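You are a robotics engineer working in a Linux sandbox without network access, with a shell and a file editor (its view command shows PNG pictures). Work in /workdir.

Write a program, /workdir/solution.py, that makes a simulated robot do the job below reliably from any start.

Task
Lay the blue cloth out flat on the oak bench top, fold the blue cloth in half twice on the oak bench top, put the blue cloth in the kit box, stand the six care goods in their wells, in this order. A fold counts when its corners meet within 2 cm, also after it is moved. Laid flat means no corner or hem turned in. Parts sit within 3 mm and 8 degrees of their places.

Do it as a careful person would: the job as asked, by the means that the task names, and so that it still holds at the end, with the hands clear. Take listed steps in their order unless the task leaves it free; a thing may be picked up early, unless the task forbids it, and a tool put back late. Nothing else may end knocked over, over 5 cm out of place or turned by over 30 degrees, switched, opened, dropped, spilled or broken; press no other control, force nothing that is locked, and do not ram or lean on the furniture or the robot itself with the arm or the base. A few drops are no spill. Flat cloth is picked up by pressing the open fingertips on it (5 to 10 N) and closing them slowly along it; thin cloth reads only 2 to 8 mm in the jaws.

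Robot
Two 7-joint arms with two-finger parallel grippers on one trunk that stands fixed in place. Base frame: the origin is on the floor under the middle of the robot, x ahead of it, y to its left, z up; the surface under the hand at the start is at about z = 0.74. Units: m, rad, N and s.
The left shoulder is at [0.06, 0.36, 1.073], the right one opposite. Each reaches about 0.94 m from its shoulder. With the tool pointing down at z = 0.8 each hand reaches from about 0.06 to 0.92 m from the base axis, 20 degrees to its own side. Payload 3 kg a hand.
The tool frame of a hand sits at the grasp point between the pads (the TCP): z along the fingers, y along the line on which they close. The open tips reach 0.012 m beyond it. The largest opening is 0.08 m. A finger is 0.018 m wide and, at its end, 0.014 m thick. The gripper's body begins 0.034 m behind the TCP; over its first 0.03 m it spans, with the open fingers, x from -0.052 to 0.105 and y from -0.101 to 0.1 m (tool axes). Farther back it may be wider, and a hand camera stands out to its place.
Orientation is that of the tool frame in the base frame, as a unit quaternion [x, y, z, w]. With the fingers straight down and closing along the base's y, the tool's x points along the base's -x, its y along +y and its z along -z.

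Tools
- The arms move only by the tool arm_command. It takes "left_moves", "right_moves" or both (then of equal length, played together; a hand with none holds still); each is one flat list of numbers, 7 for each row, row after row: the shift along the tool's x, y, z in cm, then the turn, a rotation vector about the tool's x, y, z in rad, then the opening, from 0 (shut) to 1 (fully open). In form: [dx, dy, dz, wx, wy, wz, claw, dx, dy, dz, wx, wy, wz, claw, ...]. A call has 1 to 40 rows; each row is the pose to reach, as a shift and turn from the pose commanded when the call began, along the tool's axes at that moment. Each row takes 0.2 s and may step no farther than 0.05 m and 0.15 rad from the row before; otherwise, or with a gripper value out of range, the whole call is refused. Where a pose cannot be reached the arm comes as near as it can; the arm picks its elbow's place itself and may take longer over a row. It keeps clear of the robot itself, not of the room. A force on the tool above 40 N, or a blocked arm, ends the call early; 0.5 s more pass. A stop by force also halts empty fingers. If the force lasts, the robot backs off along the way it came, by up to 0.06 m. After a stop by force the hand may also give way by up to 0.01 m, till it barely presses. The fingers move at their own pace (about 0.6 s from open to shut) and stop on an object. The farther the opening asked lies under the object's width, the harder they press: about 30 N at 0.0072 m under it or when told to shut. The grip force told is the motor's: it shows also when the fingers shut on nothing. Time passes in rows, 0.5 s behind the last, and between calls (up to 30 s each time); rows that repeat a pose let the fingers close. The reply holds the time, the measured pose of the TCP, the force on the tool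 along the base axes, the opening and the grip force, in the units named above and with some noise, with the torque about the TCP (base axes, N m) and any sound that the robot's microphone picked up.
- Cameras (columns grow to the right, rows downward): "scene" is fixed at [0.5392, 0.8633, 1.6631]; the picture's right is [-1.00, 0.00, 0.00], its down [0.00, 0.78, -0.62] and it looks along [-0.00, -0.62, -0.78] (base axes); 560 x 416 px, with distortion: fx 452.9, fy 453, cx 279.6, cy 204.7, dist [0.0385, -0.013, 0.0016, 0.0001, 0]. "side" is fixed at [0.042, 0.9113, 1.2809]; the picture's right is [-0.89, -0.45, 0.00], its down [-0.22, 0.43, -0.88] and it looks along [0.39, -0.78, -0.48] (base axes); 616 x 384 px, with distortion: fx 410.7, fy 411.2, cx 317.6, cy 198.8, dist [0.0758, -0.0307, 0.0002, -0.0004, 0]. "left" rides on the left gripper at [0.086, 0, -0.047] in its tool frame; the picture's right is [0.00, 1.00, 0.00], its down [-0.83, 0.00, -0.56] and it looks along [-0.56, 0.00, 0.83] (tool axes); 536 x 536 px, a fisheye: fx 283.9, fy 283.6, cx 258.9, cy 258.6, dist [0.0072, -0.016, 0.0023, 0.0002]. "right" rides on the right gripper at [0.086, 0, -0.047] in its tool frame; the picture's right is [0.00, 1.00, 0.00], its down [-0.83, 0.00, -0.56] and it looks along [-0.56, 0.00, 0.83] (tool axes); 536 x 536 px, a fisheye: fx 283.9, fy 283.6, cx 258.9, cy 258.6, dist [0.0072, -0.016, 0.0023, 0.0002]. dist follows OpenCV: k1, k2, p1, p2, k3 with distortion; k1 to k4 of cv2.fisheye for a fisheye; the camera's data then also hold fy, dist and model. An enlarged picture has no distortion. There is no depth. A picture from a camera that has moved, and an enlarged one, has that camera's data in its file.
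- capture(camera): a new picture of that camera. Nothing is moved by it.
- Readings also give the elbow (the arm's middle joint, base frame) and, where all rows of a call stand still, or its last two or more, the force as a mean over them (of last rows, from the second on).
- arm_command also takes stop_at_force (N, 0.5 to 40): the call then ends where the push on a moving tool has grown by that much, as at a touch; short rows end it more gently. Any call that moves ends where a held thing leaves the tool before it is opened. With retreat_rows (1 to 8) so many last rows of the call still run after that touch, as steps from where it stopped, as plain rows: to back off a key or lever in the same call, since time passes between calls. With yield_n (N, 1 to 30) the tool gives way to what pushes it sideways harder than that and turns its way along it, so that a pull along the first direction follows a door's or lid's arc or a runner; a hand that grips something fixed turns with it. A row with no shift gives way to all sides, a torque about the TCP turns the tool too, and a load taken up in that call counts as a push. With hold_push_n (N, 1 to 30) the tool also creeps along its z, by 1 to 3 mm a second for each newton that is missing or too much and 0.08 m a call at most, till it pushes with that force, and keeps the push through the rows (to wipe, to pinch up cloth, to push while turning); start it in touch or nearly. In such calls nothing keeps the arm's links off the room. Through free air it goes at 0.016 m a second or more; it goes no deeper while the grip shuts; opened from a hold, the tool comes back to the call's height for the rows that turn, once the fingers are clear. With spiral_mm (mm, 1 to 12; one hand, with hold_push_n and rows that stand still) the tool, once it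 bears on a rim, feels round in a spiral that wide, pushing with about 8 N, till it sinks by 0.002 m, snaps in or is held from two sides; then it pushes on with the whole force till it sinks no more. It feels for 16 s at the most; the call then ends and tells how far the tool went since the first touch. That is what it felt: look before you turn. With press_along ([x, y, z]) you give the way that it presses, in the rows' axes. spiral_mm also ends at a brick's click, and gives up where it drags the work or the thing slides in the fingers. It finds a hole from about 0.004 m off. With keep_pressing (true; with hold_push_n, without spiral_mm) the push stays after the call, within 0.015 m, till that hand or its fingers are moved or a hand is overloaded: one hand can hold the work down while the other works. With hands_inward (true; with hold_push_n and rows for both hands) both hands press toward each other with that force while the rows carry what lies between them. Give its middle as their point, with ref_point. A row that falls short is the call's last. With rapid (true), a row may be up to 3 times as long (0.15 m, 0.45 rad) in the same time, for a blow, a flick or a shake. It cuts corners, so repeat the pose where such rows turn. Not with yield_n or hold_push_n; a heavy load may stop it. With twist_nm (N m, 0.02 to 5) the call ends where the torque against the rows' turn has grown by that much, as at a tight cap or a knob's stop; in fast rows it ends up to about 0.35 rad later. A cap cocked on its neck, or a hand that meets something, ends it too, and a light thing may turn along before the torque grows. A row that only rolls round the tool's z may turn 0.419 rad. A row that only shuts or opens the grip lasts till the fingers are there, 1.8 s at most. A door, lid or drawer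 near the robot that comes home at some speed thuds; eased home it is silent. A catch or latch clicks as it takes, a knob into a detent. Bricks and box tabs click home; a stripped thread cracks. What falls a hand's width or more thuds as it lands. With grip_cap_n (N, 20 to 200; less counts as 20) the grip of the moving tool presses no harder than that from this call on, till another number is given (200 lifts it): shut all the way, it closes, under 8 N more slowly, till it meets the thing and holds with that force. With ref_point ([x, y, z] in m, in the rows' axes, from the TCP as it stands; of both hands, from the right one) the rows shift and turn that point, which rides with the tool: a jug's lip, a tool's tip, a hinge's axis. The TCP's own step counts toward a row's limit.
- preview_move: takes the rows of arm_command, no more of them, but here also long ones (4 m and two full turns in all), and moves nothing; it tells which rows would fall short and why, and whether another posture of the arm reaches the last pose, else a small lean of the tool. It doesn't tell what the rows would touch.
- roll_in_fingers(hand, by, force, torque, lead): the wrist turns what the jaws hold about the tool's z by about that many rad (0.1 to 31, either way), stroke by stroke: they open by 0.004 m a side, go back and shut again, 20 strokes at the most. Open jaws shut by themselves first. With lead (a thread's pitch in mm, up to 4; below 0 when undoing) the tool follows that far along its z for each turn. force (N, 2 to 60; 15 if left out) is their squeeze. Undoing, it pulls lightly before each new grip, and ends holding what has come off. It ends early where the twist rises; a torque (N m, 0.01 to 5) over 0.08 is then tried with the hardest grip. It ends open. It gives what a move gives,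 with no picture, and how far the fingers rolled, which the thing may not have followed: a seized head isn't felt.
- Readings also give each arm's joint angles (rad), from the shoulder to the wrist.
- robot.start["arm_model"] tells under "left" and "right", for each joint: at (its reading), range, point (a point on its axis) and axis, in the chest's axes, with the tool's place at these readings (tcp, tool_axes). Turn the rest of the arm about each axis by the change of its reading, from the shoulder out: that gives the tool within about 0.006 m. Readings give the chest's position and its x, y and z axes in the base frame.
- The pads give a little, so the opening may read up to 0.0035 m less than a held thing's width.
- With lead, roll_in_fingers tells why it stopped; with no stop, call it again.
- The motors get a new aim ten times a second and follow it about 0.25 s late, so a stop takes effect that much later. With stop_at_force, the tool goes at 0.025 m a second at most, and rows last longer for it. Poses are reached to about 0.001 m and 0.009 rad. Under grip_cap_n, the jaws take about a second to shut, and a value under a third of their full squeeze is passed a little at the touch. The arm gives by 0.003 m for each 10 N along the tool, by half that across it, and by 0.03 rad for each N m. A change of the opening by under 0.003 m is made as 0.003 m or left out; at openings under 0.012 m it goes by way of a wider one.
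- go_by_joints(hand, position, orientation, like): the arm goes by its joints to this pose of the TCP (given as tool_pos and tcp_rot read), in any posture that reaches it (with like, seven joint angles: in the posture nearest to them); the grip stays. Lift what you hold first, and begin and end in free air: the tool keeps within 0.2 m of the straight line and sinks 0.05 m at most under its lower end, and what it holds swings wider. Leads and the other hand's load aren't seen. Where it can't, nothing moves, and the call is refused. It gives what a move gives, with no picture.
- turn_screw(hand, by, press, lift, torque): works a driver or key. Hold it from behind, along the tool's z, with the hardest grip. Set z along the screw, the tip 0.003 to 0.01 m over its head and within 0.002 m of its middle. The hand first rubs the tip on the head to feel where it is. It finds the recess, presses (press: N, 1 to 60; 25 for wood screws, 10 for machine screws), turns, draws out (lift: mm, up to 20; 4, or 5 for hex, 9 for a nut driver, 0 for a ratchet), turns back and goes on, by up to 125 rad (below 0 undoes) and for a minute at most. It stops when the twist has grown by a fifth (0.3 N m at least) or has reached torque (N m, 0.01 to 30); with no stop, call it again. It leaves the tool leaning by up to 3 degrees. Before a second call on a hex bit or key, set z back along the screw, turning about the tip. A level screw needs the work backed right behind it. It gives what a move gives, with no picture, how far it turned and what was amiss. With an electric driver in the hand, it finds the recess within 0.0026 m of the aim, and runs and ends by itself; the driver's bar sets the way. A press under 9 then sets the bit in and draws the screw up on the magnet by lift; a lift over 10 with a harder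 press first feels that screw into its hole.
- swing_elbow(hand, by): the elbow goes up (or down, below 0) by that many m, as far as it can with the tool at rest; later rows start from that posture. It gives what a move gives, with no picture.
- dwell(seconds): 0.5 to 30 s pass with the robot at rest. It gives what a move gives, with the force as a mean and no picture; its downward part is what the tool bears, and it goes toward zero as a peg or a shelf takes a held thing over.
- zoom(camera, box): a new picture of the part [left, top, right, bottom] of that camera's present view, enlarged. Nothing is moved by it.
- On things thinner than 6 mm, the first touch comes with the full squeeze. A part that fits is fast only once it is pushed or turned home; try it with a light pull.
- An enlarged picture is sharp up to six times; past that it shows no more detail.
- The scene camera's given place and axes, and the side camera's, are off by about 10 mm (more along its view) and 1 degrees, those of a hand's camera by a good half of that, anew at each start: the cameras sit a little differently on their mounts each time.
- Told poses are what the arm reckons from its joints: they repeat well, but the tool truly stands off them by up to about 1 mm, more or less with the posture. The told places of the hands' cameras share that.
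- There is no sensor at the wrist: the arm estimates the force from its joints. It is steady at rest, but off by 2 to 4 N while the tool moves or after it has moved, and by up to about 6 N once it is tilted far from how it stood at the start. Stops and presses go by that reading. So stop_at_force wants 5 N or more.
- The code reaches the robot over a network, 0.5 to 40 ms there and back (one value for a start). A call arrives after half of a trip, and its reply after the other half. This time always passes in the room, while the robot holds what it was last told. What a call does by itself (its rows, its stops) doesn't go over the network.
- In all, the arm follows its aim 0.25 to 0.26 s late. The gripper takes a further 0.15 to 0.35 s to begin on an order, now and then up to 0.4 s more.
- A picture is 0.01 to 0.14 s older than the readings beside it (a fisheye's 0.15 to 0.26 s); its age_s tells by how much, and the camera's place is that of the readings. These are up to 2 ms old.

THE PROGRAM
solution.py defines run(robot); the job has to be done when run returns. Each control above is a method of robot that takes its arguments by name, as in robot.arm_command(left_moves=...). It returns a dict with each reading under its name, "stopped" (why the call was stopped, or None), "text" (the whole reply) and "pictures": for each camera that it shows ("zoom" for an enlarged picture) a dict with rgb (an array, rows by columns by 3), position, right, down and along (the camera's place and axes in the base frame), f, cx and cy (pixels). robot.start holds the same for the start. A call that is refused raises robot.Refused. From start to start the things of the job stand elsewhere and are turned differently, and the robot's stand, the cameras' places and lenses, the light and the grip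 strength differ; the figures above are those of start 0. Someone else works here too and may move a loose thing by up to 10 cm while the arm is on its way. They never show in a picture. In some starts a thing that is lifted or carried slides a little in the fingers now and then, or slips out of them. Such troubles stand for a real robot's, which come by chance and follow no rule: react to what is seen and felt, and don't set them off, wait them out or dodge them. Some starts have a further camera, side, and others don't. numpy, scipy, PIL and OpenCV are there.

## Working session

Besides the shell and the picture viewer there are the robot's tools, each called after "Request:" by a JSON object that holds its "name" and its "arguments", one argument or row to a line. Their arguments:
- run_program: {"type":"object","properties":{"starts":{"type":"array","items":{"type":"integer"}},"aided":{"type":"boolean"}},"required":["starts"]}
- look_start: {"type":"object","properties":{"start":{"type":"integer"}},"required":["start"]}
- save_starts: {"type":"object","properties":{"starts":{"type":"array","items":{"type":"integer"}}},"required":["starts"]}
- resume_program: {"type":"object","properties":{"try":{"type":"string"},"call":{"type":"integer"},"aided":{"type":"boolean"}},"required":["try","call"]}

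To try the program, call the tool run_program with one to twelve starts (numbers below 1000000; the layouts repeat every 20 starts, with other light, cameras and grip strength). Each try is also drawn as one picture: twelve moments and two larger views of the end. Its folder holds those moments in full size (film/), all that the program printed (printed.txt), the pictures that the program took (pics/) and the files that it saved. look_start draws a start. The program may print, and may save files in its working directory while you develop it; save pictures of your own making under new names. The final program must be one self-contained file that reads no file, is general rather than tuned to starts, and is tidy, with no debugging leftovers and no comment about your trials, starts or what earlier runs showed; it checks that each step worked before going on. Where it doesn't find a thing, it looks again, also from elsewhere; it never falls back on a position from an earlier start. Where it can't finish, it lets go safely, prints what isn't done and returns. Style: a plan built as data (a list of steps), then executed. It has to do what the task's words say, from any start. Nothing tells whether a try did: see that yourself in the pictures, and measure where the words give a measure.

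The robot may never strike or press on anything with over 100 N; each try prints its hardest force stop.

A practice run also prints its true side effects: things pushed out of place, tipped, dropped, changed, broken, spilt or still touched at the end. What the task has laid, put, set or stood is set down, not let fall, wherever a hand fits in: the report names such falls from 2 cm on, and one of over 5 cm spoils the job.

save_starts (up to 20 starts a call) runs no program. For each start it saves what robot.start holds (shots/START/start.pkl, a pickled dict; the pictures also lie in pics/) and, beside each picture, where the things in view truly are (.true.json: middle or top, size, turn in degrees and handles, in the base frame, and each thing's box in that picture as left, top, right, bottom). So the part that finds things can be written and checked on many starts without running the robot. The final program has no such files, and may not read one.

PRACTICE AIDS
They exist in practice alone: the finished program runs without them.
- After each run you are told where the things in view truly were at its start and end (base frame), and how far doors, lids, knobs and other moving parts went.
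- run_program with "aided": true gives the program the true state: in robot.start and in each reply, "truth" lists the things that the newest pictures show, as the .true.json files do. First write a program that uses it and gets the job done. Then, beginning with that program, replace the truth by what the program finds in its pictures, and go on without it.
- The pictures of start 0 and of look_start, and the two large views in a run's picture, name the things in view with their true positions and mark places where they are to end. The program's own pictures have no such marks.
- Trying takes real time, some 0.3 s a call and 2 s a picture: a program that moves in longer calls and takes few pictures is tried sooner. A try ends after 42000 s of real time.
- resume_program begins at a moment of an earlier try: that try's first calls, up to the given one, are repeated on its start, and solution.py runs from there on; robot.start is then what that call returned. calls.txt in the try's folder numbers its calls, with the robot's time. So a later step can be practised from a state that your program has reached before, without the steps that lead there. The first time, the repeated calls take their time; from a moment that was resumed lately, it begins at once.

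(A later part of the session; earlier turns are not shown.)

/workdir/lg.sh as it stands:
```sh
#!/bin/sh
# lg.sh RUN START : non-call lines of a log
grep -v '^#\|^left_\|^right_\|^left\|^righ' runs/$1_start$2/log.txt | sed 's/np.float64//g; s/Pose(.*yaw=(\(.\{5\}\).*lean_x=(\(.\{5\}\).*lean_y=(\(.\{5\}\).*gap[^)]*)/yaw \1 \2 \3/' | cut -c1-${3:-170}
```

```bash
cd /workdir && cat src/h_plan.py src/f_goods.py
```

```text
# ---------------------------------------------------------------- the plan

# undo: how to let go after a failure; back: how many steps earlier to begin again; vital: later steps depend on it
Step = namedtuple("Step", "name action undo tries back vital", defaults=(3, 0, True))


def make_plan(arms):
    room = Room(arms)
    goods, cloth = Goods(arms, room), Cloth(arms, room)
    spreader, folder = Spreader(cloth), Folder(cloth)
    return [
        Step("look over the bench", room.survey, arms.part_hands),
        *[Step(f"get the {good.name} out of the cloth's way", partial(goods.clear_away, good), goods.let_go,
               tries=5, vital=False) for good in GOODS],
        Step("lay the cloth out flat", spreader.spread, cloth.let_go, tries=1),
        Step("fold the cloth in half", folder.fold_first, cloth.let_go, tries=20, back=1),
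        Step("fold the cloth in half again", folder.fold_second, cloth.let_go, tries=20, back=2),
        Step("put the cloth in the kit box", folder.stow, cloth.let_go, tries=20, back=3),
        *[Step(f"stand the {good.name} in its well", partial(goods.stand_in_well, good), goods.let_go,
               tries=5, vital=False) for good in GOODS],
        Step("have every good in its well", goods.check_all, goods.let_go, tries=4, back=len(GOODS), vital=False),
        Step("have the cloth still folded in the box", partial(folder.check_stowed, 0.016), arms.part_hands,
             tries=2, vital=False),
    ]


def execute(plan):
    """Takes the steps in their order, repeating those that fail. Returns the names of those not done."""
    failures, done, index = Counter(), set(), 0
    while index < len(plan):
        step = plan[index]
        try:
            step.action()
            done.add(index)
            index += 1
        except Trouble as trouble:
            print(f"could not {step.name}: {trouble}")
            with suppress(Trouble):
                step.undo()
            failures[index] += 1
            done -= set(range(index - step.back, index + 1)) if step.vital else {index}
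            if failures[index] < step.tries:
                index -= step.back
            elif step.vital:
                break
            else:
                failures[index] = 0
                index += 1
    return [step.name for index, step in enumerate(plan) if index not in done]


def run(robot):
    arms = Arms(robot)
    left_undone = execute(make_plan(arms))
    with suppress(Trouble):
        arms.travel({hand: parked(hand) for hand in HANDS})
    print("not done: " + "; ".join(left_undone) if left_undone else "the job is done")

# ---------------------------------------------------------------- handling the goods

HOVER_Z = 0.88
GENTLY = 0.025                  # m a row, with a good in the fingers
PITCHES = (0, -0.1, -0.2, -0.32, -0.45, -0.56, 0.15, 0.3, 0.45, 0.56)
YAWS = np.arange(-2.5, 2.51, 0.2)       # from the middle of the wrist's range

# span: of the good between the fingers; height: of the TCP over the floor; across: from the yaw to a lying good's axis
Hold = namedtuple("Hold", "good span height pitch across", defaults=(None,))


def standing_holds(good):
    """On the body, yet high enough for the fingertips to clear the box."""
    return [Hold(good, good.width, max(0.035, good.height - 0.030) + 0.007 * abs(pitch), pitch) for pitch in PITCHES]


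def lying_holds(good):
    """By the sides, or by the ends."""
    return [Hold(good, good.height if quarter % 2 else good.width, max(good.width / 2, 0.0145) + 0.004 * abs(pitch),
                 pitch, quarter * np.pi / 2)
            for quarter, pitch in product(range(4), (0, -0.2, 0.2, -0.4, 0.35, -0.55, 0.45, -0.7))]


def raising_holds(good):
    """A slanting hold on a lying good, and the same hold once the good stands: the hand leans as far as it can."""
    height = min(good.width / 2 + 0.009, 0.025)
    lying = np.arctan2(0.034, 0.052) + np.arcsin((height - 0.0015) / np.hypot(0.034, 0.052))
    upright = np.pi / 2 - lying - 0.05
    from_foot = max(0.105 * np.sin(upright) - 0.034 * np.cos(upright) + 0.003, 0.035)
    return Hold(good, good.width, height, -lying, 0.0), Hold(good, good.width, from_foot, upright)


def pose_for(hold, xy, floor, yaw):
    yaw = wrap(yaw, middle_yaw("right", xy))
    return pitched(xy, floor + hold.height, yaw, hold.pitch, min(hold.span + 0.016, FULL_GAP))


def comes_down_to(pose):
    return in_reach("right", pose) and in_reach("right", pose._replace(z=CLEAR_Z))


class Goods:
    """Picks the care goods up with the right hand and sets them down again."""

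    def __init__(self, arms, room):
        self.arms, self.room = arms, room
        self.hold = None            # how the last good was gripped
        self.missed = []            # the poses in which a grip has failed since then

    def misses_like(self, pose):
        return sum(norm(np.subtract(pose, other)[:6] * [12, 12, 0, 0.5, 1, 1]) < 0.17 for other in self.missed)

    def best_pose(self, options, xy, floor, axis=UP):
        """Of these holds and yaws for a good at xy, the roomiest and plainest: its pose, the hold and the room."""
        middle, posts = middle_yaw("right", xy), self.room.posts(but=options[0][0].good)
        posts = posts[(norm(posts[:, :2] - xy) < 0.16) & (np.abs(posts[:, 3] - floor) > 0.001)]
        rated = []
        for hold, yaw in options:
            pose = pose_for(hold, xy, floor, yaw)
            if comes_down_to(pose):
                free = clearance(pose, posts, self.arms.walls)
                cost = (0.012 * abs(hold.pitch) + 0.001 * abs(pose.yaw - middle + 0.6) + 0.2 * hold.span
                        + 0.004 * self.misses_like(pose) + 0.015 * np.abs(turned(axis[:2], -yaw)).min())
                rated.append((min(free, 0.012) - cost - (free < 0.001), pose, hold, free))
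        if not rated:
            raise Trouble(f"no pose reaches the {options[0][0].good.name}")
        return max(rated, key=lambda option: option[0])[1:]

    def any_yaw(self, holds, xy, floor):
        return self.best_pose(list(product(holds, middle_yaw("right", xy) + YAWS)), xy, floor)

    def sight_pose(self, pose):
        """A hovering pose, as the given one is turned, with the camera as nearly over it as can be."""
        hover = pose._replace(z=HOVER_Z)
        ahead = 0.13 * np.tan(max(pitch_of(pose) - 0.1, 0.0))
        offset = rotation_of(hover).apply(CAMERA_ON_TOOL)[:2] + ahead * unit(pose.yaw)
        for share in (1.0, 0.7, 0.4):
            moved = shifted(hover, -share * offset)
            if in_reach("right", moved) and clearance(moved, self.room.bystanders, self.arms.walls) > 0.015:
                return moved
        return hover

    def find(self, good):
        """Looks at the good from close by, aslant and from above, and tells how it stands or lies."""
        arms, room = self.arms, self.room
        for _ in range(3):
            room.overview(good)
            pose, *_ = self.any_yaw(standing_holds(good), room.goods[good], max(room.floors_at(room.goods[good])))
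            arms.reach(pose._replace(z=CLEAR_Z), rest=1)
            aslant = arms.look("right")
            unseen = room.look_for_goods([aslant], [good])
            xy = room.goods[good]
            if not unseen and norm(xy - xy_of(pose)) < 0.03:
                arms.go({"right": [self.sight_pose(shifted(pose, xy - xy_of(pose)))]}, rest=1)
                placement = locate([aslant, arms.look("right")], good, xy, room.floors_at(xy), room.by_box(xy))
                if placement.fit > 0.3:
                    room.goods[good] = middle_of_good(good, placement)[:2]
                    return placement
            self.missed.append(pose)
        raise Trouble(f"the {good.name} was not where it had been seen")

    def hover_over(self, good, placement, pose):
        """Brings the open fingers just over the good; returns the pose, moved to where the good is seen from there."""
        arms = self.arms
        ends = placement.foot[2] + np.array([0, good.height]) * placement.axis[2]
        over = pose._replace(z=ends.max() + good.width / 2 * norm(placement.axis[:2]) + TIP + 0.014)
        if abs(pose.yaw - arms.pose("right").yaw) > 0.6:
            arms.reach(over, rest=1)
        else:
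            arms.go({"right": arms.route("right", over)[1:]}, rest=1)
        seen = fit_level([Silhouette(arms.look("right"), good, middle_of_good(good, placement))], placement)
        along, across = turned((seen.foot - placement.foot)[:2], -pose.yaw)
        sure = 1.0 if stands(placement) else 0.5
        if seen.fit < 0.6 * sure * placement.fit or np.hypot(along * sure, across) > 0.01:
            raise Trouble(f"the {good.name} was not where it had been seen")
        return shifted(pose, turned((0.7 * along * sure ** 2, 0.7 * across), pose.yaw))

    def grip(self, placement, pose, hold):
        arms = self.arms
        self.missed.append(pose)
        pose = self.hover_over(hold.good, placement, pose)
        if stands(placement):
            arms.go({"right": [pose]}, step=0.012, rest=1)
        elif self.lower(pose, arms.pose("right").z) > max(0.006, 0.4 * hold.good.width):
            raise Trouble(f"the fingers do not fit round the {hold.good.name}")
        else:
            arms.move({"right": [pose._replace(z=max(pose.z, arms.pose("right").z + 0.002))]})
        arms.set_gap(["right"], 0.0)
        self.hold = hold
        self.check_hold()
        self.missed = []
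        arms.go({"right": [arms.pose("right")._replace(z=CLEAR_Z)]}, step=GENTLY)
        self.check_hold()

    def pick(self, good, placement):
        """Picks the good up as it stands or lies; one that leans, by its sides and nearer its upper end."""
        middle, slope = middle_of_good(good, placement), placement.axis[2]
        if stands(placement):
            pose, hold, free = self.any_yaw(standing_holds(good), middle[:2], placement.foot[2])
        else:
            point = middle + 0.3 * good.height * slope * placement.axis
            holds = [hold for hold in lying_holds(good) if abs(slope) < 0.2 or hold.span == good.width]
            options = [(hold, heading(placement.axis) - hold.across + askew) for hold in holds
                       for askew in ((0, -0.2, 0.2, -0.4, 0.4) if hold.span == good.width else (0,))]
            pose, hold, free = self.best_pose(options, point[:2], self.room.floor_under(good, point), placement.axis)
        if free < (0.001 if stands(placement) else -0.004):
            raise Trouble(f"there is no room round the {good.name}")
        self.grip(placement, pose, hold)

    def is_holding(self):
        arms = self.arms
        return self.hold and arms.asked_gap["right"] == 0 and -0.007 < arms.gap("right") - self.hold.span < 0.004

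    def check_hold(self):
        if not self.is_holding():
            raise Trouble(f"the {self.hold.good.name} is not in the fingers")

    def lower(self, pose, from_z):
        """Lowers the hand towards the pose until something touches; returns how high above the pose that was."""
        arms = self.arms
        arms.go({"right": [pose._replace(z=from_z)]}, step=GENTLY, rest=1)
        arms.go({"right": [pose._replace(z=from_z)]})
        arms.move({"right": [pose._replace(z=pose.z - 0.001)]}, step=0.0025, rest=1, stop_at_force=6)
        return arms.pose("right").z - pose.z

    def release(self):
        arms, hold = self.arms, self.hold
        pose = arms.pose("right")._replace(gap=min(hold.span + 0.016, FULL_GAP))
        if self.room.clearance(pose, but=hold.good) < 0.003:
            pose = pose._replace(gap=hold.span + 0.009)
        arms.set_gap(["right"], pose.gap)
        arms.go({"right": [pose._replace(z=pose.z + 0.04)]}, step=0.015)
        arms.go({"right": [pose._replace(z=CLEAR_Z)]})
        self.room.goods[hold.good] = xy_of(pose)

    def set_down(self, pose):
        """Carries the held good there, lowers it onto the bench and lets go."""
        pose = pose._replace(z=pose.z - 0.002, gap=0.0)
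        self.arms.reach(pose._replace(z=CLEAR_Z), step=GENTLY)
        self.check_hold()
        if self.lower(pose, pose.z + 0.04) > 0.008:
            self.lower(pose, self.arms.pose("right").z + 0.002)
        self.check_hold()
        self.release()

    def set_aside(self):
        """Sets the held good down beside the box, out of the cloth's way."""
        room = self.room
        spots = np.array(list(product(np.arange(room.edges[0] + 0.05, room.edges[1] - 0.12, 0.01),
                                      np.arange(room.edges[2] + 0.13, room.bay[1] + 0.02, 0.01))))
        xy = self.freest(spots[(norm(spots - room.bay) > 0.15) & (np.abs(norm(spots - SHOULDER["right"][:2]) - 0.55) < 0.19)])
        self.set_down(self.any_yaw([self.hold], xy, BENCH_Z)[0])

    def freest(self, spots):
        """Of these spots, one with room round it."""
        room = self.room
        if not len(spots):
            raise Trouble("there is no free spot in reach")
        posts = room.posts(but=self.hold.good)
        free = (norm(spots[:, None] - posts[:, :2]) - posts[:, 2] + 0.04 * (posts[:, 3] <= BOX_TOP_Z)).min(1)
        return spots[np.argmax(np.minimum(free, 0.10) + 0.3 * np.minimum(spots[:, 0] - room.edges[0], 0.10)
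                               + 0.1 * np.minimum(norm(spots - room.bay), 0.22)
                               - 0.02 * norm(spots - room.wells[self.hold.good]))]

    def set_in_the_open(self, yaws):
        """Sets the held good down left of the box, far out, where the hand can lean most; yaws are from the way out."""
        room, shoulder = self.room, SHOULDER["right"][:2]
        for radius in (0.76, 0.72, 0.68, 0.62, 0.55):
            spots = [xy for xy in shoulder + radius * unit(np.arange(0.3, 0.95, 0.05)).T
                     if room.edges[0] + 0.1 < xy[0] < room.edges[1] - 0.15 and xy[1] > room.bay[1]
                     and room.beyond_box(xy) > 0.12]
            if spots:
                xy = self.freest(np.array(spots))
                options = [(self.hold, yaw) for yaw in heading(xy - shoulder) + np.array(yaws)
                           if comes_down_to(pose_for(self.hold, xy, BENCH_Z, yaw))]
                if options:
                    return self.set_down(self.best_pose(options[:2], xy, BENCH_Z)[0])
        raise Trouble("there is no free spot in reach")

    def raise_up(self, good, placement):
        """Stands a fallen good up; if it does not lie right for that, only lays it down so that it does."""
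        lying, upright = raising_holds(good)
        xy = (placement.foot + upright.height * placement.axis)[:2]
        pose = pose_for(lying, xy, BENCH_Z, heading(placement.axis))
        outward = unit(heading(xy - SHOULDER["right"][:2]))
        if (not self.room.by_box(xy) and placement.axis[:2] @ outward < -0.5 and comes_down_to(pose)
                and self.room.clearance(pose, but=good) > 0.001 and self.misses_like(pose) < 2):
            self.grip(placement, pose, lying)
            self.hold = upright
            self.set_in_the_open((0, -0.4, 0.4))
        else:
            self.pick(good, placement)
            self.set_in_the_open([np.pi + turn - self.hold.across for turn in (-0.5, -0.65, -0.15)])

    def aim_at_well(self, good):
        """Looks at the well and at the good in the fingers; returns the pose that seats the good."""
        arms, room = self.arms, self.room
        for attempt in range(4):
            pose = self.any_yaw([self.hold], room.wells[good], WELL_FLOOR_Z)[0]._replace(gap=0.0)
            arms.reach(self.sight_pose(pose)._replace(z=CLEAR_Z + 0.08 * (attempt % 2)), step=GENTLY, rest=1)
            self.check_hold()
            view, foot = arms.look("right"), arms.pose("right")[:3] - self.hold.height * UP
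            moved, held = room.follow_box(view), fit_slide(view, good, foot)
            if held.fit < 0.55:
                raise Trouble(f"the {good.name} has shifted in the fingers")
            if moved is not None and moved < 0.01 and attempt % 2 == 0:
                return shifted(pose, room.wells[good] - xy_of(pose), max(foot[2] - held.foot[2] - 0.003, 0.0))
        raise Trouble(f"the well of the {good.name} is not to be seen")

    def seat(self, good):
        """Stands the held good in its well, feeling for it if the foot meets the rim."""
        arms = self.arms
        pose = self.aim_at_well(good)
        if self.room.clearance(pose._replace(gap=good.width + 0.009), but=good) < 0.0005:
            raise Trouble(f"there is no room round the well of the {good.name}")
        arms.go({"right": [pose._replace(z=CLEAR_Z)]}, step=GENTLY)
        bottom = pose.z - 0.001
        self.lower(pose._replace(z=bottom), bottom + INSERT_Z - WELL_FLOOR_Z + 0.026)
        for attempt in range(5):
            self.check_hold()
            here = arms.pose("right")
            if here.z - bottom < 0.009:
                self.release()
                self.room.seated.add(good)
                return
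            if here.z - bottom < 0.024 and attempt % 2 == 0:
                down = rotation_of(here).inv().apply(-UP)
                arms.move({"right": [here]}, rest=1, hold_push_n=10, spiral_mm=4, press_along=[float(v) for v in down])
            else:
                self.lower(here._replace(z=bottom), here.z + 0.002)
        raise Trouble(f"the {good.name} did not go into its well")

    def clear_away(self, good):
        """Sets the good aside if it is in the cloth's way."""
        room = self.room
        if good not in room.goods or self.hold and self.hold.good == good:
            room.overview(good)
        if room.in_cloths_way(room.goods[good]):
            self.pick(good, self.find(good))
            self.set_aside()

    def stand_in_well(self, good):
        room = self.room
        for _ in range(5):
            if good in room.seated:
                return
            placement = self.find(good)
            if not stands(placement):
                self.raise_up(good, placement)
            elif norm(room.goods[good] - room.wells[good]) < 0.007 and placement.foot[2] < INSERT_Z - 0.008:
                room.seated.add(good)
            else:
                self.pick(good, placement)
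                return self.seat(good)
        raise Trouble(f"the {good.name} does not stay upright")

    def check_all(self):
        """Looks into the box once more, from two sides: no well may be empty and no good elsewhere."""
        room = self.room
        middle = room.wells_middle()
        views = [room.look_down(middle + [shift, 0], 0.0, 0.28) for shift in (0.03, -0.11)]
        empty = [find_wells(view, middle - 0.12, middle + 0.12)[:, :2] for view in views]
        for good, well in room.wells.items():
            xy = find_good(views, good, room.edges)
            if all((norm(wells - well) < 0.006).any() for wells in empty) or xy is not None and norm(xy - well) > 0.04:
                room.seated.discard(good)
        if len(room.seated) < len(GOODS):
            raise Trouble("not every good stands in its well")

    def let_go(self):
        """Rises, and sets what the fingers hold down on the bench: beside the box, else wherever the hand is."""
        arms = self.arms
        if arms.asked_gap["right"] == 0 and arms.pose("right").z < 0.81 and self.missed:
            arms.set_gap(["right"], self.missed[-1].gap)
        arms.move({"right": [arms.pose("right")._replace(z=max(arms.pose("right").z, CLEAR_Z))]}, step=GENTLY)
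        for put_down in (self.set_aside, self.set_down_here):
            if self.hold and arms.asked_gap["right"] == 0 and arms.gap("right") > 0.005:
                with suppress(Trouble):
                    put_down()

    def set_down_here(self):
        self.lower(self.arms.pose("right")._replace(z=BENCH_Z + self.hold.height), CLEAR_Z)
        self.release()
```

```bash
cd /workdir && cat src/a_core.py && cat dev/full.py && cat build.sh
```

```text
"""Spread a cloth, fold it twice, put it in the kit box and stand six care goods in their wells."""
from collections import Counter, namedtuple
from contextlib import suppress
from functools import partial
from itertools import chain, permutations, product

import cv2
import numpy as np
from scipy.optimize import least_squares, minimize
from scipy.spatial.transform import Rotation

HANDS = ("left", "right")
SHOULDER = {"left": np.array([0.06, 0.36, 1.073]), "right": np.array([0.06, -0.36, 1.073])}
SIDE = {"left": 1, "right": -1}
UPPER_ARM, FOREARM = 0.3266, 0.3928
ELBOW_KINKS = (0.2554, 0.2116)  # how far these two stand off the arm's line when the joints read 0
BENCH_Z = 0.74
TIP = 0.012                     # the fingertips reach this far beyond the TCP
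FULL_GAP = 0.08
CLEAR_Z = 0.90                  # a TCP this high passes over everything on the bench
CAMERA_ON_TOOL = np.array([0.086, 0.0, -0.047])

# yaw: the way the hand's camera faces; lean: the way the fingers point (rad); gap: jaw opening
Pose = namedtuple("Pose", "x y z yaw lean_x lean_y gap", defaults=(0.0, 0.0, 0.0, FULL_GAP))


class Trouble(Exception):
    """A motion or a step did not come out as planned."""


# ---------------------------------------------------------------- geometry

def unit(angle):
    return np.array([np.cos(angle), np.sin(angle)])


def heading(v):
    return float(np.arctan2(v[1], v[0]))


def norm(v):
    return np.linalg.norm(v, axis=-1)


def wrap(angle, centre=0.0, period=2 * np.pi):
    return (angle - centre + period / 2) % period - period / 2 + centre


def turned(v, angle):
    return np.asarray(v) @ np.array([unit(angle), unit(angle + np.pi / 2)])


def at_height(xy, z):
    xy = np.asarray(xy, float)
    return np.concatenate([xy, np.broadcast_to(z, xy.shape[:-1])[..., None]], -1)


def xy_of(pose):
    return np.array(pose[:2])


def shifted(pose, by, dz=0.0):
    return pose._replace(x=pose.x + by[0], y=pose.y + by[1], z=pose.z + dz)


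def rotation_of(pose):
    return (Rotation.from_rotvec([pose.lean_y, -pose.lean_x, 0])
            * Rotation.from_euler("z", pose.yaw) * Rotation.from_quat([0, 1, 0, 0]))


def middle_yaw(hand, xy):
    """The yaw at which the last joint is in the middle of its range."""
    return heading(np.asarray(xy) - SHOULDER[hand][:2]) - SIDE[hand] * np.pi / 4


def wrist_of(hand, pose):
    """From the shoulder to the wrist, with the elbow up."""
    along = rotation_of(pose).apply([0, 0, 1])
    flange = np.array(pose[:3]) - 0.21 * along - SHOULDER[hand]
    outward = at_height(unit(heading(flange)), 0.0)
    outward -= along * (outward @ along)
    return flange - 0.088 * outward / norm(outward)


def posture(hand, pose):
    """The joint angles for a pose, with the elbow over the line from the shoulder to the hand; rough if it leans aside."""
    def angle(a, b, opposite):
        return np.arccos(np.clip((a * a + b * b - opposite ** 2) / (2 * a * b), -1, 1))

    wrist, outward = wrist_of(hand, pose), heading(xy_of(pose) - SHOULDER[hand][:2])
    shoulder = np.arctan2(wrist[:2] @ unit(outward), wrist[2]) - angle(UPPER_ARM, norm(wrist), FOREARM) - ELBOW_KINKS[0]
    elbow = np.pi - angle(UPPER_ARM, FOREARM, norm(wrist)) + sum(ELBOW_KINKS)
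    return [-SIDE[hand] * outward, shoulder, 0, elbow, 0, np.pi - shoulder - elbow - unit(outward) @ pose[4:6],
            SIDE[hand] * (pose.yaw - outward)]


def in_reach(hand, pose):
    return (0.222 < norm(wrist_of(hand, pose)) < 0.70 and abs(pose.yaw - middle_yaw(hand, pose[:2])) < 2.65
            and posture(hand, pose)[5] > -0.55)


def within_reach(hand, pose):
    """The pose, leant towards or away from the shoulder as little as it takes to reach it."""
    outward = unit(heading(xy_of(pose) - SHOULDER[hand][:2]))
    for lean in sorted(np.arange(-0.7, 0.9, 0.05), key=abs):
        leant = pose._replace(lean_x=pose.lean_x + lean * outward[0], lean_y=pose.lean_y + lean * outward[1])
        if 0.235 < norm(wrist_of(hand, leant)) < 0.69:
            return leant
    return pose


def arm_balls(hand, pose):
    """Balls that cover a hand and its forearm, as rows of x, y, z and radius."""
    on_tool = np.array([(0, y, -0.065, 0.04) for y in np.linspace(-0.07, 0.07, 5)]
                       + [(x, 0, -0.055, 0.027) for x in (-0.028, 0.05, 0.085)]
                       + [(0, 0, z, 0.055) for z in (-0.13, -0.17, -0.21, -0.25)])
    wrist = wrist_of(hand, pose)
    sag = np.sqrt(max(0.365 ** 2 - norm(wrist / 2) ** 2, 0.0))
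    forearm = SHOULDER[hand] + np.linspace(wrist, 0.45 * wrist + [0, 0, sag], 8)
    return np.vstack([np.c_[rotation_of(pose).apply(on_tool[:, :3]) + pose[:3], on_tool[:, 3]],
                      at_height(forearm, 0.098)])


def room_between(a, b):
    """The least room between two sets of balls."""
    return (norm(a[:, None, :3] - b[:, :3]) - a[:, 3:] - b[:, 3]).min()


def pitched(xy, z, yaw, pitch, gap=FULL_GAP):
    """A pose whose fingers lean about the line on which they close; above 0 away from the camera."""
    return Pose(*xy, z, yaw, *(pitch * unit(yaw)), gap)


def pitch_of(pose):
    return float(unit(pose.yaw) @ pose[4:6])


def hand_points(pose):
    """Points over the underside of a hand: fingers, body and camera."""
    fingers = [(x, side * (pose.gap / 2 + t * thick), z) for x in (-0.009, 0.009) for side in (-1, 1)
               for t in (0, 0.5, 1) for z, thick in ((TIP, 0.014), (-0.008, 0.014), (-0.022, 0.026))]
    body = list(product(np.linspace(-0.033, 0.033, 5), np.linspace(-0.103, 0.103, 14), [-0.034]))
    stalks = list(product([-0.052, 0.066, 0.085, 0.105], [-0.025, 0, 0.025], [-0.034]))
    wrist = [(*(0.06 * unit(a)), -0.12) for a in np.arange(8) * np.pi / 4]
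    return rotation_of(pose).apply(fingers + body + stalks + wrist) + pose[:3]


def clearance(pose, posts, walls):
    """The least room between a hand and the walls or upright posts (rows of x, y, radius, top)."""
    points = hand_points(pose)
    room = np.maximum(norm(points[:, None, :2] - posts[:, :2]) - posts[:, 2], points[:, 2:] - posts[:, 3])
    return min(room.min(initial=1.0), walls[0] - points[:, 0].max(), points[:, 1].min() - walls[1],
               points[:, 2].min(where=np.arange(len(points)) >= 36, initial=1.0) - BENCH_Z)


def camera_place(pose):
    return rotation_of(pose).apply(CAMERA_ON_TOOL) + pose[:3]


def camera_at(xy, yaw, height, pitch):
    """The pose that puts the hand's camera at this height over xy."""
    x, y, z = at_height(xy, BENCH_Z + height) - camera_place(pitched((0, 0), 0, yaw, pitch))
    return pitched((x, y), z, yaw, pitch)


def view_pose(hand, xy, yaw, height, lean=0.3):
    """The pose that puts the hand's camera at this height as nearly over xy as it gets, looking nearly straight down."""
    pose = camera_at(xy, yaw, height, -lean)
    outward = unit(heading(xy_of(pose) - SHOULDER[hand][:2]))
    nearby = (shifted(pose, by * outward) for by in sorted(np.arange(-0.7, 0.3, 0.01), key=abs))
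    return next((near for near in nearby if 0.25 < norm(wrist_of(hand, near)) < 0.67), pose)


# ---------------------------------------------------------------- cameras

OAK = np.array([190.0, 155.0, 110.0])


def balanced(rgb):
    """The picture, smoothed a little and scaled so that the bench top has its usual colour."""
    image = cv2.GaussianBlur(np.asarray(rgb, np.float32), (0, 0), 0.7)
    r, g, b = np.moveaxis(image, -1, 0)
    oak = (r > 50) & (r > g) & (g > 1.08 * b) & (r > 1.25 * b)
    gain = OAK / np.median(image[oak], axis=0) if oak.sum() > 500 else 1.0
    return (image * gain).astype(np.float32)


def warmth(colour):
    """About 0.26 on oak, near 0 on grey things, below 0 on blue ones."""
    return (colour[..., 0] - colour[..., 2]) / (colour[..., 0] + colour[..., 2] + 10)


def largest_blob(mask):
    _, labels, stats, _ = cv2.connectedComponentsWithStats(mask.astype(np.uint8))
    return labels == 1 + np.argmax(stats[1:, cv2.CC_STAT_AREA]) if len(stats) > 1 else labels > 0


def outlines(mask, low, grain):
    """The outer outlines of a plan's mask, as places, with their areas."""
    found = cv2.findContours(mask.astype(np.uint8), cv2.RETR_EXTERNAL, cv2.CHAIN_APPROX_NONE)[0]
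    return [(c[:, 0, ::-1] * grain + low, cv2.contourArea(c) * grain ** 2) for c in found]


class View:
    """A picture of a hand's fisheye camera, with the means to go between pixels and places."""

    def __init__(self, picture, mount=np.zeros(6)):
        self.picture = picture
        self.colour = balanced(picture["rgb"])
        self.hsv = cv2.cvtColor(self.colour, cv2.COLOR_RGB2HSV)
        self.focal = np.array([picture["f"], picture.get("fy", picture["f"])])
        self.centre = np.array([picture["cx"], picture["cy"]])
        self.lens = np.r_[picture["dist"][::-1], 1.0]
        self.remount(mount)

    def remount(self, mount):
        """Corrects the told camera place by a shift and a turn, both in the camera's axes."""
        told = np.array([self.picture[k] for k in ("right", "down", "along")], float).T
        self.origin = np.array(self.picture["position"], float) + told @ mount[:3]
        self.axes = told @ Rotation.from_rotvec(mount[3:]).as_matrix()

    def pixels(self, points):
        d = (np.asarray(points, float) - self.origin) @ self.axes
        r = np.maximum(norm(d[..., :2]), 1e-9)
        angle = np.minimum(np.arctan2(r, d[..., 2]), 1.5)
        bent = angle * np.polyval(self.lens, angle ** 2)
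        return self.centre + self.focal * d[..., :2] * (bent / r)[..., None]

    def rays(self, pixels):
        d = (np.asarray(pixels, float) - self.centre) / self.focal
        bent = np.maximum(norm(d), 1e-9)
        angle = bent
        for _ in range(5):
            angle = bent / np.polyval(self.lens, angle ** 2)
        return at_height(d * (np.sin(angle) / bent)[..., None], np.cos(angle)) @ self.axes.T

    def places(self, pixels, z):
        """Where the rays of these pixels meet the level plane at height z."""
        rays = self.rays(pixels)
        return self.origin[:2] + rays[..., :2] * (z - self.origin[2]) / np.minimum(rays[..., 2:], -1e-3)

    def sample(self, image, points):
        """The values of an image-sized array at a two-dimensional array of points."""
        uv = self.pixels(points).astype(np.float32)
        return cv2.remap(image, uv[..., 0], uv[..., 1], cv2.INTER_LINEAR)

    def plan(self, low, high, z, grain):
        """The level plane at height z seen from above: cell [i, j] lies at low + grain * (i, j)."""
        grid = np.meshgrid(*(np.arange(a, b, grain) for a, b in zip(low, high)), indexing="ij")
        return self.sample(self.colour, at_height(np.stack(grid, -1), z))


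# ---------------------------------------------------------------- arms

class Arms:
    """Moves the hands through poses given in the base frame and keeps the latest readings."""

    def __init__(self, robot):
        self.robot = robot
        self.readings = dict(robot.start)
        self.asked_gap = {h: FULL_GAP if self.gap(h) > FULL_GAP / 2 else 0.0 for h in HANDS}
        self.mount = {h: np.zeros(6) for h in HANDS}
        self.walls = (np.inf, -np.inf)          # x of the wall ahead, y of the wall on the right

    def call(self, control, **arguments):
        try:
            reply = getattr(self.robot, control)(**arguments)
        except self.robot.Refused as refusal:
            raise Trouble(f"{control} was refused: {refusal}")
        self.readings.update(reply)
        return reply

    def clock(self):
        return float(self.readings["clock"])

    def gap(self, hand):
        return float(self.readings[hand + "_opening"])

    def force(self, hand):
        return np.array(self.readings[hand + "_force"], float)

    def pose(self, hand):
        position = self.readings[hand + "_tool_pos"]
        rotation = Rotation.from_quat(self.readings[hand + "_tcp_rot"])
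        along = rotation.apply([0, 0, 1])
        lean = unit(heading(along)) * np.arctan2(norm(along[:2]), -along[2])
        upright = Rotation.from_rotvec([-lean[1], lean[0], 0]) * rotation
        yaw = wrap(heading(upright.apply([-1, 0, 0])), middle_yaw(hand, position[:2]))
        return Pose(*position, yaw, *lean, self.asked_gap[hand])

    def span(self):
        return norm(xy_of(self.pose("left")) - xy_of(self.pose("right")))

    def look(self, hand):
        return View(self.call("capture", camera=hand)["pictures"][hand], self.mount[hand])

    def rows(self, hand, poses):
        now = self.pose(hand)
        back = rotation_of(now).inv()
        return [round(float(v), 5) for p in poses
                for v in (*back.apply(np.subtract(p[:3], now[:3])) * 100,
                          *(back * rotation_of(p)).as_rotvec(), np.clip(p.gap / FULL_GAP, 0, 1))]

    def move(self, ways, step=0.045, lead=0, rest=0, **options):
        """Takes each hand through its list of poses, together. Returns why it stopped, or None."""
        last = {h: self.pose(h) for h in ways}
        paths = {h: [last[h]] * lead for h in ways}
        for i in range(max(map(len, ways.values()))):
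            goal = {h: way[min(i, len(way) - 1)] for h, way in ways.items()}
            change = {h: np.subtract(goal[h], last[h]) for h in ways}
            count = int(np.ceil(max(max(norm(c[:3]) / step, norm(c[3:6]) / 0.13) for c in change.values())))
            if count == 0 and (i == 0 or any(c[6] for c in change.values())):
                count = 1
            for h in ways:
                paths[h] += [Pose(*(last[h] + change[h] * (k + 1) / count))._replace(gap=goal[h].gap)
                             for k in range(count)]
            last = goal
        paths = {h: path + path[-1:] * rest for h, path in paths.items()}
        rows = 40 if all(np.ptp([p.yaw for p in path]) < 2.6 for path in paths.values()) else 20
        for i in range(0, max(map(len, paths.values())), rows):
            part = {h: path[i:i + rows] for h, path in paths.items()}
            reply = self.call("arm_command", **{h + "_moves": self.rows(h, part[h]) for h in ways}, **options)
            self.asked_gap.update({h: part[h][-1].gap for h in ways})
            if reply["stopped"]:
                return reply["stopped"]
        return None

    def go(self, ways, within=0.015, **options):
        """Like move, but the hands have to arrive."""
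        stopped = self.move(ways, **options)
        if stopped:
            raise Trouble(f"stopped on the way: {stopped}")
        for hand, way in ways.items():
            miss = np.subtract(self.pose(hand), way[-1])
            if norm(miss[:3]) > within or norm(miss[3:6]) > 10 * within:
                raise Trouble(f"the {hand} hand fell short")

    def route(self, hand, goal):
        """Up, off the walls, round the shoulder rather than past it, and down to the goal."""
        def inside(pose):
            return pose._replace(x=min(pose.x, self.walls[0] - 0.14), y=max(pose.y, self.walls[1] + 0.14))

        start, end = (p._replace(z=max(p.z, CLEAR_Z)) for p in (self.pose(hand), goal))
        half = Pose(*np.add(inside(start), inside(end)) / 2)._replace(gap=goal.gap)
        out = [xy_of(p) - SHOULDER[hand][:2] for p in (half, start, end)]
        detour = max(0.0, min(0.36, (norm(out[1]) + norm(out[2])) / 2) - norm(out[0]))
        return [start, inside(start), shifted(half, unit(heading(out[0])) * detour), inside(end), end, goal]

    def travel(self, goals, **options):
        self.go({h: self.route(h, goal) for h, goal in goals.items()}, **options)

    def reach(self, goal, **options):
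        """Takes the right hand there. Beside the wall it turns first, by its joints: turning on the way swings the elbow out."""
        start, inside = self.route("right", goal)[:2]
        turn = goal.yaw - middle_yaw("right", goal[:2]) - inside.yaw + middle_yaw("right", inside[:2])
        if self.has_strayed("right") or abs(turn) > 0.6 and self.walls[1] > SHOULDER["right"][1] - 0.3:
            inside = inside._replace(z=max(inside.z, CLEAR_Z + 0.04))
            self.go({"right": [start, inside]}, **options)
            self.by_joints("right", inside._replace(yaw=inside.yaw + turn))
        self.travel({"right": goal}, **options)

    def has_strayed(self, hand):
        """Whether the elbow is off to one side."""
        return abs(self.readings[hand + "_joint angles"][2]) > 0.45

    def by_joints(self, hand, pose):
        with suppress(Trouble):
            self.call("go_by_joints", hand=hand, position=[float(v) for v in pose[:3]],
                      orientation=rotation_of(pose).as_quat().tolist(), like=[float(v) for v in posture(hand, pose)])

    def look_from(self, hand, poses):
        """A picture of this hand's camera, once the hands are at about these poses, high over the bench."""
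        self.travel(poses, within=0.06, rest=1)
        view = self.look(hand)
        for moved in filter(self.has_strayed, poses):
            self.by_joints(moved, self.pose(moved))
        return view

    def park_left(self):
        if norm(np.subtract(self.pose("left"), parked("left"))[:4]) > 0.05:
            self.travel({"left": parked("left")}, within=0.06)

    def part_hands(self):
        """Moves the hands up and away from each other, as far as they will go."""
        across = unit(heading(xy_of(self.pose("left")) - xy_of(self.pose("right")))) + [0, 1]
        for hand in HANDS * 2:
            self.move({hand: [shifted(self.pose(hand), 0.02 * SIDE[hand] * across, 0.03)]})

    def set_gap(self, hands, gap, **options):
        self.move({h: [self.pose(h)._replace(gap=gap)] for h in hands}, **options)


def parked(hand):
    return Pose(0.56, 0.38 * SIDE[hand], 1.02)

import sys as _sys
V={}
def minutes(): return (_time.time()-_T0)/60
def safely(fn,*a,**k):
    try: fn(*a,**k)
    except Late: raise
    except Exception as e: log('HOOKERR',repr(e))
def after(owner,name,fn):
    f=getattr(owner,name) if owner else globals()[name]
    def g(*a,**k):
        r=f(*a,**k); safely(fn,r,*a,**k); return r
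    setattr(owner,name,g) if owner else globals().__setitem__(name,g)
def before(owner,name,fn):
    f=getattr(owner,name)
    def g(*a,**k): safely(fn,*a,**k); return f(*a,**k)
    setattr(owner,name,g)
def found(good,p):
    t=_TR.get(good.name)
    if t: log('found',good.name,'stands' if stands(p) else 'lies','fit',round(p.fit,2),'err',np.round((middle_of_good(good,p)-t['centre'])*1000,1),'tilt',t.get('tilt'),round(np.degrees(np.arccos(p.axis[2]))),'yaw',t.get('yaw'),round(np.degrees(heading(p.axis))))
_K=[0]; _ACT=['']
def _seen(s,*a,**k):
    who=_sys._getframe(3).f_code.co_name; up=_sys._getframe(4).f_code.co_name
    tag={'fold_first':'f1','check_stowed':'box','fold_second':'f2'}.get(who)
    if not tag: tag=_K[0]; _K[0]+=1
    if 'blue cloth' in _TR: report(tag,s)
after(Cloth,'see',_seen)
after(Room,'survey',lambda r,s:log('edges',s.edges,'bay',s.bay,'work',s.work))
after(None,'locate',lambda r,v,g,*a:found(g,r))
after(None,'fit_slide',lambda r,v,g,f:log('slide',round((r.foot-f)[2]*1000),'fit',round(r.fit,2)))
after(Room,'follow_box',lambda r,*a,**k:log('follow',r))
after(None,'fit_level',lambda r,s,p:_sys._getframe(3).f_code.co_name=='hover_over' and found(s[0].good,r))
before(Goods,'grip',lambda s,pl,p,h:log('pick',h.good.name,np.array(p[:6]),h[1:]))
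before(Goods,'release',lambda s:log('release',np.array(s.arms.pose('right')[:3])))
before(Cloth,'check_hold',lambda s,hs:log('hold',{h:s.arms.gap(h) for h in hs}))
before(Spreader,'stroke',lambda s,e:_ACT.__setitem__(0,('BRUSH ' if max(t.short for t in e)>BLUNT else 'SMOOTH ')+str([round(t.short*1000) for t in e])+f' D={norm(e[0].xy-e[1].xy)*1000:.0f}'))
after(Cloth,'gather',lambda r,s,p:log('GATHER',s.arms.gap('left'),s.arms.gap('right'),np.array(p['left'][:4])))
before(Spreader,'tow',lambda s,sh,aloft:_ACT.__setitem__(0,f'TOW {aloft}'))
before(Spreader,'stretch_and_lay',lambda s,sh,p,o:_ACT.__setitem__(0,f'LAY {o} {s.stalls}'))
def _down(s,poses,*a): log(_ACT[0] or 'DOWN',[np.array(p[:4]) for p in (poses or {}).values()]); _ACT[0]=''
before(Cloth,'come_down',_down)
def _curls(r,s):
    c=np.array(_TR['blue cloth']['own_corners']); log('CURLS',[(round(v*1000),round((c[np.argmin(norm(c[:,:2]-xy)),2]-.74)*1000)) for v,xy in r])
after(Cloth,'curls',_curls)
after(Folder,'easiest',lambda r,*a:log('EASIEST',r))
def print(*a): _print(*a); log('TROUBLE' if a[0].startswith('while') else 'FAILED' if a[0].startswith('could') else 'RESULT',*a)
class Late(Exception): pass
def _late(*a):
    if minutes()>V.get('limit',85): raise Late
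before(Spreader,'rehang',_late); before(Spreader,'stroke',_late)
def traced(plan):
    def act(step):
        log('STEP',step.name,'call',_N[0]); TAG[0]='see_'+'-'.join(step.name.split()[:3:2]+step.name.split()[-1:]); step.action()
    return [s._replace(action=partial(act,s)) for s in plan]
def topple(a,room,G,C,seed):
    R='right'; rng=np.random.default_rng(seed)
    s=C.see(); poses=C.pinch_one('left',s.middle,0.,.05,(0,.5,-.5,1,-1)); C.pinch(poses); a.go(C.carry(poses,[(s.middle,.2,0),(room.work+[0,.38],.1,0),(room.work+[0,.38],.04,0)])); a.set_gap(['left'],.05)
    for k,g in enumerate(GOODS):
        TAG[0]='top'
        try:
            G.pick(g,G.find(g)); p=a.pose(R); xy=xy_of(p)+(room.wells[g]-xy_of(p))*rng.uniform(.2,1.1); xy[0]=max(xy[0],room.edges[0]+.15)
            a.reach(within_reach(R,pitched(xy,.85,p.yaw,.5,0.))); a.set_gap([R],.07); a.call('dwell',seconds=2); a.look(R); log('LYING',_TR[g.name])
        except Trouble as e: log('TOPPLE',e)
def run(robot):
    V.update(variant()); a=Arms(robot); plan=make_plan(a); room=plan[0].action.__self__; G=plan[-2].action.__self__; C=plan[7].action.__self__.cloth; plan=traced(plan)
    try:
        if V.get('topple'): execute(plan[:1]); topple(a,room,G,C,V['topple']); log('UNDONE',execute(plan[-8:-1]))
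        elif V.get('quick'): execute(plan[:1]); C.see(); log('UNDONE',execute(plan[-3:-2]))
        else: log('UNDONE',execute(plan))
    except Late: log('LATE')
    a.travel({h:parked(h) for h in HANDS}); a.call('capture',camera='scene')
    for g in GOODS: t=_TR[g.name]; log('END',g.name,t['centre'],t.get('tilt'),np.round((t['centre'][:2]-room.wells[g])*1000))
    report('end')
#!/bin/sh
cd /workdir; F=""; for n in "$@"; do F="$F dev/$n.py"; done; cat src/[a-y]*.py dev/hooks.py $F > solution.py; python3 lint.py
```

```bash
cd /workdir && cat src/d_shape.py && ./lg.sh 065 119 | tail -40; ls; ls runs 2>/dev/null | tail -5
```

```text
# ---------------------------------------------------------------- the cloth's outline

CLOTH_SIDE = 0.285
BLUNT = 0.0095                  # a corner that falls this short is turned in
STEP = 0.002                    # between the points of an outline

# inward: heading of the bisector; squareness: near 1 for a right angle with straight legs
Vertex = namedtuple("Vertex", "index xy inward angle squareness")
# xy: where two hems would meet; short: how far before that the cloth ends
Tip = namedtuple("Tip", "xy outward short")


def cross(a, b):
    return a[..., 0] * b[..., 1] - a[..., 1] * b[..., 0]


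class Shape:
    """The outline of the cloth from above, counter-clockwise."""

    def __init__(self, outline):
        ring = np.vstack([outline, outline[:1]])
        run = np.r_[0, np.cumsum(norm(np.diff(ring, axis=0)))]
        points = np.array([np.interp(np.arange(0, run[-1], STEP), run, column) for column in ring.T]).T
        area = cross(points, np.roll(points, -1, 0)).sum() / 2
        self.points, self.area = points[::int(np.sign(area))], abs(area)
        self.share = self.area / CLOTH_SIDE ** 2
        moments = cv2.moments(np.float32(self.points))
        self.middle = np.array([moments["m10"], moments["m01"]]) / moments["m00"]
        self.frame = frame = cv2.boxPoints(cv2.minAreaRect(np.float32(self.points * 1000))) / 1000
        self.centre = frame.mean(0)
        self.sides = sorted((frame[1] - frame[0], frame[2] - frame[1]), key=norm)
        self.missing = norm(frame[:, None] - self.points).min(1).max()      # of the worst corner of the frame
        self.vertices = self.find_vertices()
        self.corners = [max(self.vertices, key=lambda v: v.xy @ (corner - self.centre), default=None) for corner in frame]

    def stretch(self, first, last):
        return self.points[np.arange(first, last + 1) % len(self.points)]

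    def find_vertices(self, leg=14):
        ahead, behind = (np.roll(self.points, k, 0) - self.points for k in (-leg, leg))
        angle = np.arctan2(cross(ahead, behind), (ahead * behind).sum(1)) % (2 * np.pi)
        sharpest = np.min([np.roll(angle, k) for k in range(-leg, leg + 1)], axis=0)
        vertices = []
        for i in np.flatnonzero((angle == sharpest) & (angle < 2.4)):
            legs = [self.stretch(i + 2, i + 25), self.stretch(i - 25, i - 2)[::-1]]
            opening = (heading(legs[1][-1] - legs[1][0]) - heading(legs[0][-1] - legs[0][0])) % (2 * np.pi)
            squareness = np.exp(-((opening - np.pi / 2) / 0.35) ** 2 - (max(map(bulge, legs)) / 0.005) ** 2)
            vertices.append(Vertex(i, self.points[i], heading(ahead[i]) + angle[i] / 2, angle[i], squareness))
        return vertices

    def bulge_between(self, a, b):
        """How far the outline strays from the straight line between two vertices, on the nearer way round."""
        i, j = sorted((a.index, b.index))
        return min(bulge(self.stretch(i, j)), bulge(self.stretch(j, i + len(self.points))))

    def spans(self, apart):
        """The lengths between corners that are so many apart: 1 for the hems, 2 for the diagonals."""
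        places = np.array([corner.xy for corner in self.corners])
        return norm(places - np.roll(places, -apart, 0))

    def lies_open(self):
        """Whether it all but fills a rectangle of about its own size."""
        short, long = norm(np.array(self.sides))
        return (self.share > 0.68 and self.area > 0.86 * short * long and long < CLOTH_SIDE + 0.035
                and len(self.vertices) >= 4 and self.missing < 0.06)

    def is_nearly_square(self):
        return self.lies_open() and self.share > 0.86 and self.spans(1).min() > 0.17

    def tip_at(self, corner):
        """Extends the two hems near a corner of the frame until they meet."""
        outward = unit(heading(corner - self.centre))
        away = norm(self.points - corner)
        near = self.points[np.abs(away - max(0.075, 0.04 + 1.45 * away.min())) < 0.03]
        hems = [near[side * cross(near - corner, outward) > 0] for side in (1, -1)]
        (p, u), (q, v) = ((hem.mean(0), np.linalg.svd(hem - hem.mean(0))[2][0]) for hem in hems)
        meet = p + u * cross(q - p, v) / cross(u, v)
        return Tip(meet, outward, float(((meet - self.points) @ outward).min()))

    def tips(self):
        return [self.tip_at(corner) for corner in self.frame]

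    def flaps(self):
        """The tips at which a cloth that lies open is turned in."""
        return [tip for tip in self.tips() if tip.short > BLUNT] if self.lies_open() else []

    def middle_lines(self):
        """The middle of the four corners, and the two lines that join the middles of opposite hems."""
        places = np.array([corner.xy for corner in self.corners])
        middles = (places + np.roll(places, -1, 0)) / 2
        return places.mean(0), middles[:2] - middles[2:]

    def is_flat(self, slack):
        """Whether all four tips show, and no hem or diagonal is short by more than this."""
        return (self.is_nearly_square() and self.share > 0.93 and max(tip.short for tip in self.tips()) < BLUNT
                and max(corner.angle for corner in self.corners) < 2.0 and self.spans(1).min() > CLOTH_SIDE - slack
                and self.spans(2).min() > np.sqrt(2) * (CLOTH_SIDE - slack))

    def is_oblong(self, short, long, within):
        """Whether it fills a rectangle of this size out to its corners."""
        size = norm(np.array(self.sides))
        return bool(len(self.vertices) >= 4 and np.abs(size - [short, long]).max() < within
                    and self.missing < within + 0.004 and self.area > (size[0] - within) * (size[1] - within))

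    def is_pack(self, within):
        """Whether it is the square that four quarters make when they lie on each other."""
        return self.is_oblong(CLOTH_SIDE / 2, CLOTH_SIDE / 2, within) and self.missing < within + 0.0015


def bulge(points):
    chord = points[-1] - points[0]
    return np.abs(cross(points - points[0], chord)).max() / max(norm(chord), 1e-6)


def leg_towards(vertex, other):
    """The heading of that leg of a vertex which points more towards the other vertex."""
    return vertex.inward + vertex.angle / 2 * np.sign(wrap(heading(other.xy - vertex.xy) - vertex.inward))


def pair_merit(shape, a, b):
    """How likely two vertices are the ends of one hem."""
    length = norm(a.xy - b.xy)
    hem = np.exp(-(shape.bulge_between(a, b) / 0.025) ** 2 - ((length - CLOTH_SIDE + 0.005) / 0.03) ** 2)
    pointed = sum(min(2.4 - vertex.angle, 0.8) for vertex in (a, b))
    in_line = sum(np.exp(-(wrap(leg_towards(v, w) - heading(w.xy - v.xy)) / 0.35) ** 2) for v, w in ((a, b), (b, a)))
    return a.squareness + b.squareness + 2 * hem + 0.5 * pointed + 0.4 * in_line + 2 * (1 - abs(length / CLOTH_SIDE - 1))
LAY False 0 [array([ 0.6428,  0.1846,  0.758 , -2.154 ]), array([ 0.6631, -0.0417,  0.758 ,  2.3435])]
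hold {'left': 0.0022, 'right': 0.0019}
SHAPE 14 area 0.885 frame [283 285] miss 27 [283 268 241 276] [373 381] tips [0, 8, 3, -7] | open 0.86 top 0.767 [222 267 284 277 380 360] [[-92, 157], [125, 111], [124, 
SMOOTH [0, 3] D=377 [array([ 0.669 ,  0.178 ,  0.758 , -2.5042]), array([0.4544, 0.0191, 0.758 , 0.6374])]
SHAPE 15 area 0.921 frame [283 292] miss 23 [281 270 262 277] [400 371] tips [-1, 5, 9, -6] | open 0.9 top 0.768 [245 270 281 279 370 389] [[-101, 150], [142, 121], [119,
SMOOTH [5, -6] D=371 [array([ 0.4893,  0.1989,  0.758 , -0.8731]), array([ 0.6572, -0.0013,  0.758 ,  2.2684])]
SHAPE 16 area 0.947 frame [288 295] miss 17 [284 277 278 277] [382 406] tips [-2, 2, -4, 7] | open 0.93 top 0.758 [266 273 283 277 407 369] [[-122, 160], [140, 114], [131
SMOOTH [-2, -4] D=376 [array([ 0.6803,  0.1886,  0.758 , -2.4974]), array([0.4672, 0.0286, 0.758 , 0.6442])]
SHAPE 17 area 0.987 frame [289 290] miss 7 [284 285 284 281] [406 396] tips [-1, 1, 4, 5] | open 0.97 top 0.757 [278 280 283 282 397 398] [[-122, 156], [155, 124], [125, 
CURLS [(1, 1), (3, 5), (-2, 4), (2, 12)]
STEP fold the cloth in half call 231
DOWN [array([ 0.5935,  0.2355,  0.758 , -1.6985]), array([ 0.563 , -0.0017,  0.758 ,  1.4431])]
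hold {'left': 0.0019, 'right': 0.0024}
EASIEST Lay(end=array([0.43, 0.02]), way=array([-0.8776, -0.4794]), sweep=0.26, height=0.15)
hold {'left': 0.0019, 'right': 0.0024}
SHAPE f1 area 0.506 frame [147 288] miss 6 | open 0.5 top 0.758 [ 13 280   4 287 284 282] [[-73, 124], [-69, 121], [72, -121], [70, -125]]
STEP fold the cloth in half again call 242
EASIEST Lay(end=array([ 0.5441, -0.0912]), way=array([ 0.2943, -0.9557]), sweep=0.26, height=0.16)
DOWN [array([ 0.5235,  0.0705,  0.7606, -2.6345]), array([0.4361, 0.022 , 0.7606, 0.5071])]
hold {'left': 0.003, 'right': 0.003}
GATHER 0.003 0.003 [ 0.5235  0.0705  0.7606 -2.6345]
hold {'left': 0.003, 'right': 0.0027}
SHAPE f2 area 0.261 frame [147 150] miss 8 | open 0.26 top 0.762 [14 16 18  5 18 14] [[-3, 6], [0, -2], [9, -8], [-6, 3]]
STEP put the cloth in the kit box call 253
follow 0.0004419625794966135
DOWN [array([ 0.5563, -0.1168,  0.758 ,  0.2999])]
hold {'right': 0.0022}
follow 0.0006564317680842093
SHAPE box area 0.272 frame [153 164] miss 18 | open 0.27 top 0.769 [41 21 17  5 21 37] [[-8, 15], [11, -20], [4, -4], [-8, 10]]
FAILED could not put the cloth in the kit box: the cloth is not inside the box
STEP lay the cloth out flat call 270
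SHAPE 18 area 0.274 frame [153 165] miss 17 | open 0.27 top 0.769 [41 21 17  5 21 37] [[-8, 15], [11, -20], [4, -4], [-8, 10]]
LATE
END pink polish jar [0.356, -0.255, 0.761] 0 [-136.  134.]
END green silk reel [0.34, -0.553, 0.763] 0 [-216. -112.]
END purple pearl vial [0.439, -0.517, 0.765] 0 [-53. -76.]
END yellow wax stick [0.415, -0.397, 0.768] 0 [-141.   -8.]
END red dusting brush [0.393, -0.468, 0.768] 0 [-221.  -27.]
END teal wash bottle [0.343, -0.332, 0.775] 0 [-271.   57.]
SHAPE end | open 0.27 top 0.769 [41 21 17  5 21 37] [[-8, 15], [11, -20], [4, -4], [-8, 10]]
build.sh
cam.py
dev
g_cloth_before_two.py
kin.py
lg.sh
lint.py
m1.txt
m2.txt
mock.py
mock2.py
mounts6.pkl
odd.sh
off.py
pics
queue.txt
r.sh
rs.sh
runs
sh2.py
sheet.py
shots
solution.py
src
src_037
src_053
src_060
src_old
start0
sumrun.sh
sumstarts.py
t1.py
t10.py
t11.py
t12.py
t13.py
t14.py
t15.py
t16.py
t17.py
t18.py
t19.py
t2.py
t20.py
t21.py
t22.py
t23.py
t24.py
t25.py
t26.py
t27.py
t28.py
t29.py
t3.py
t30.py
t31.py
t32.py
t33.py
t34.py
t35.py
t36.py
t37.py
t38.py
t39.py
t39b.py
t4.py
t40.py
t41.py
t42.py
t43.py
t44.py
t45.py
t46.py
t47.py
t48.py
t49.py
t5.py
t50.py
t51.py
t52.py
t53.py
t54.py
t55.py
t56.py
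t57.py
t58.py
t59.py
t6.py
t60.py
t61.py
t62.py
t7.py
t8.py
t9.py
v
065_start119
066_start102
067_start102
068_start102
069_start102
```

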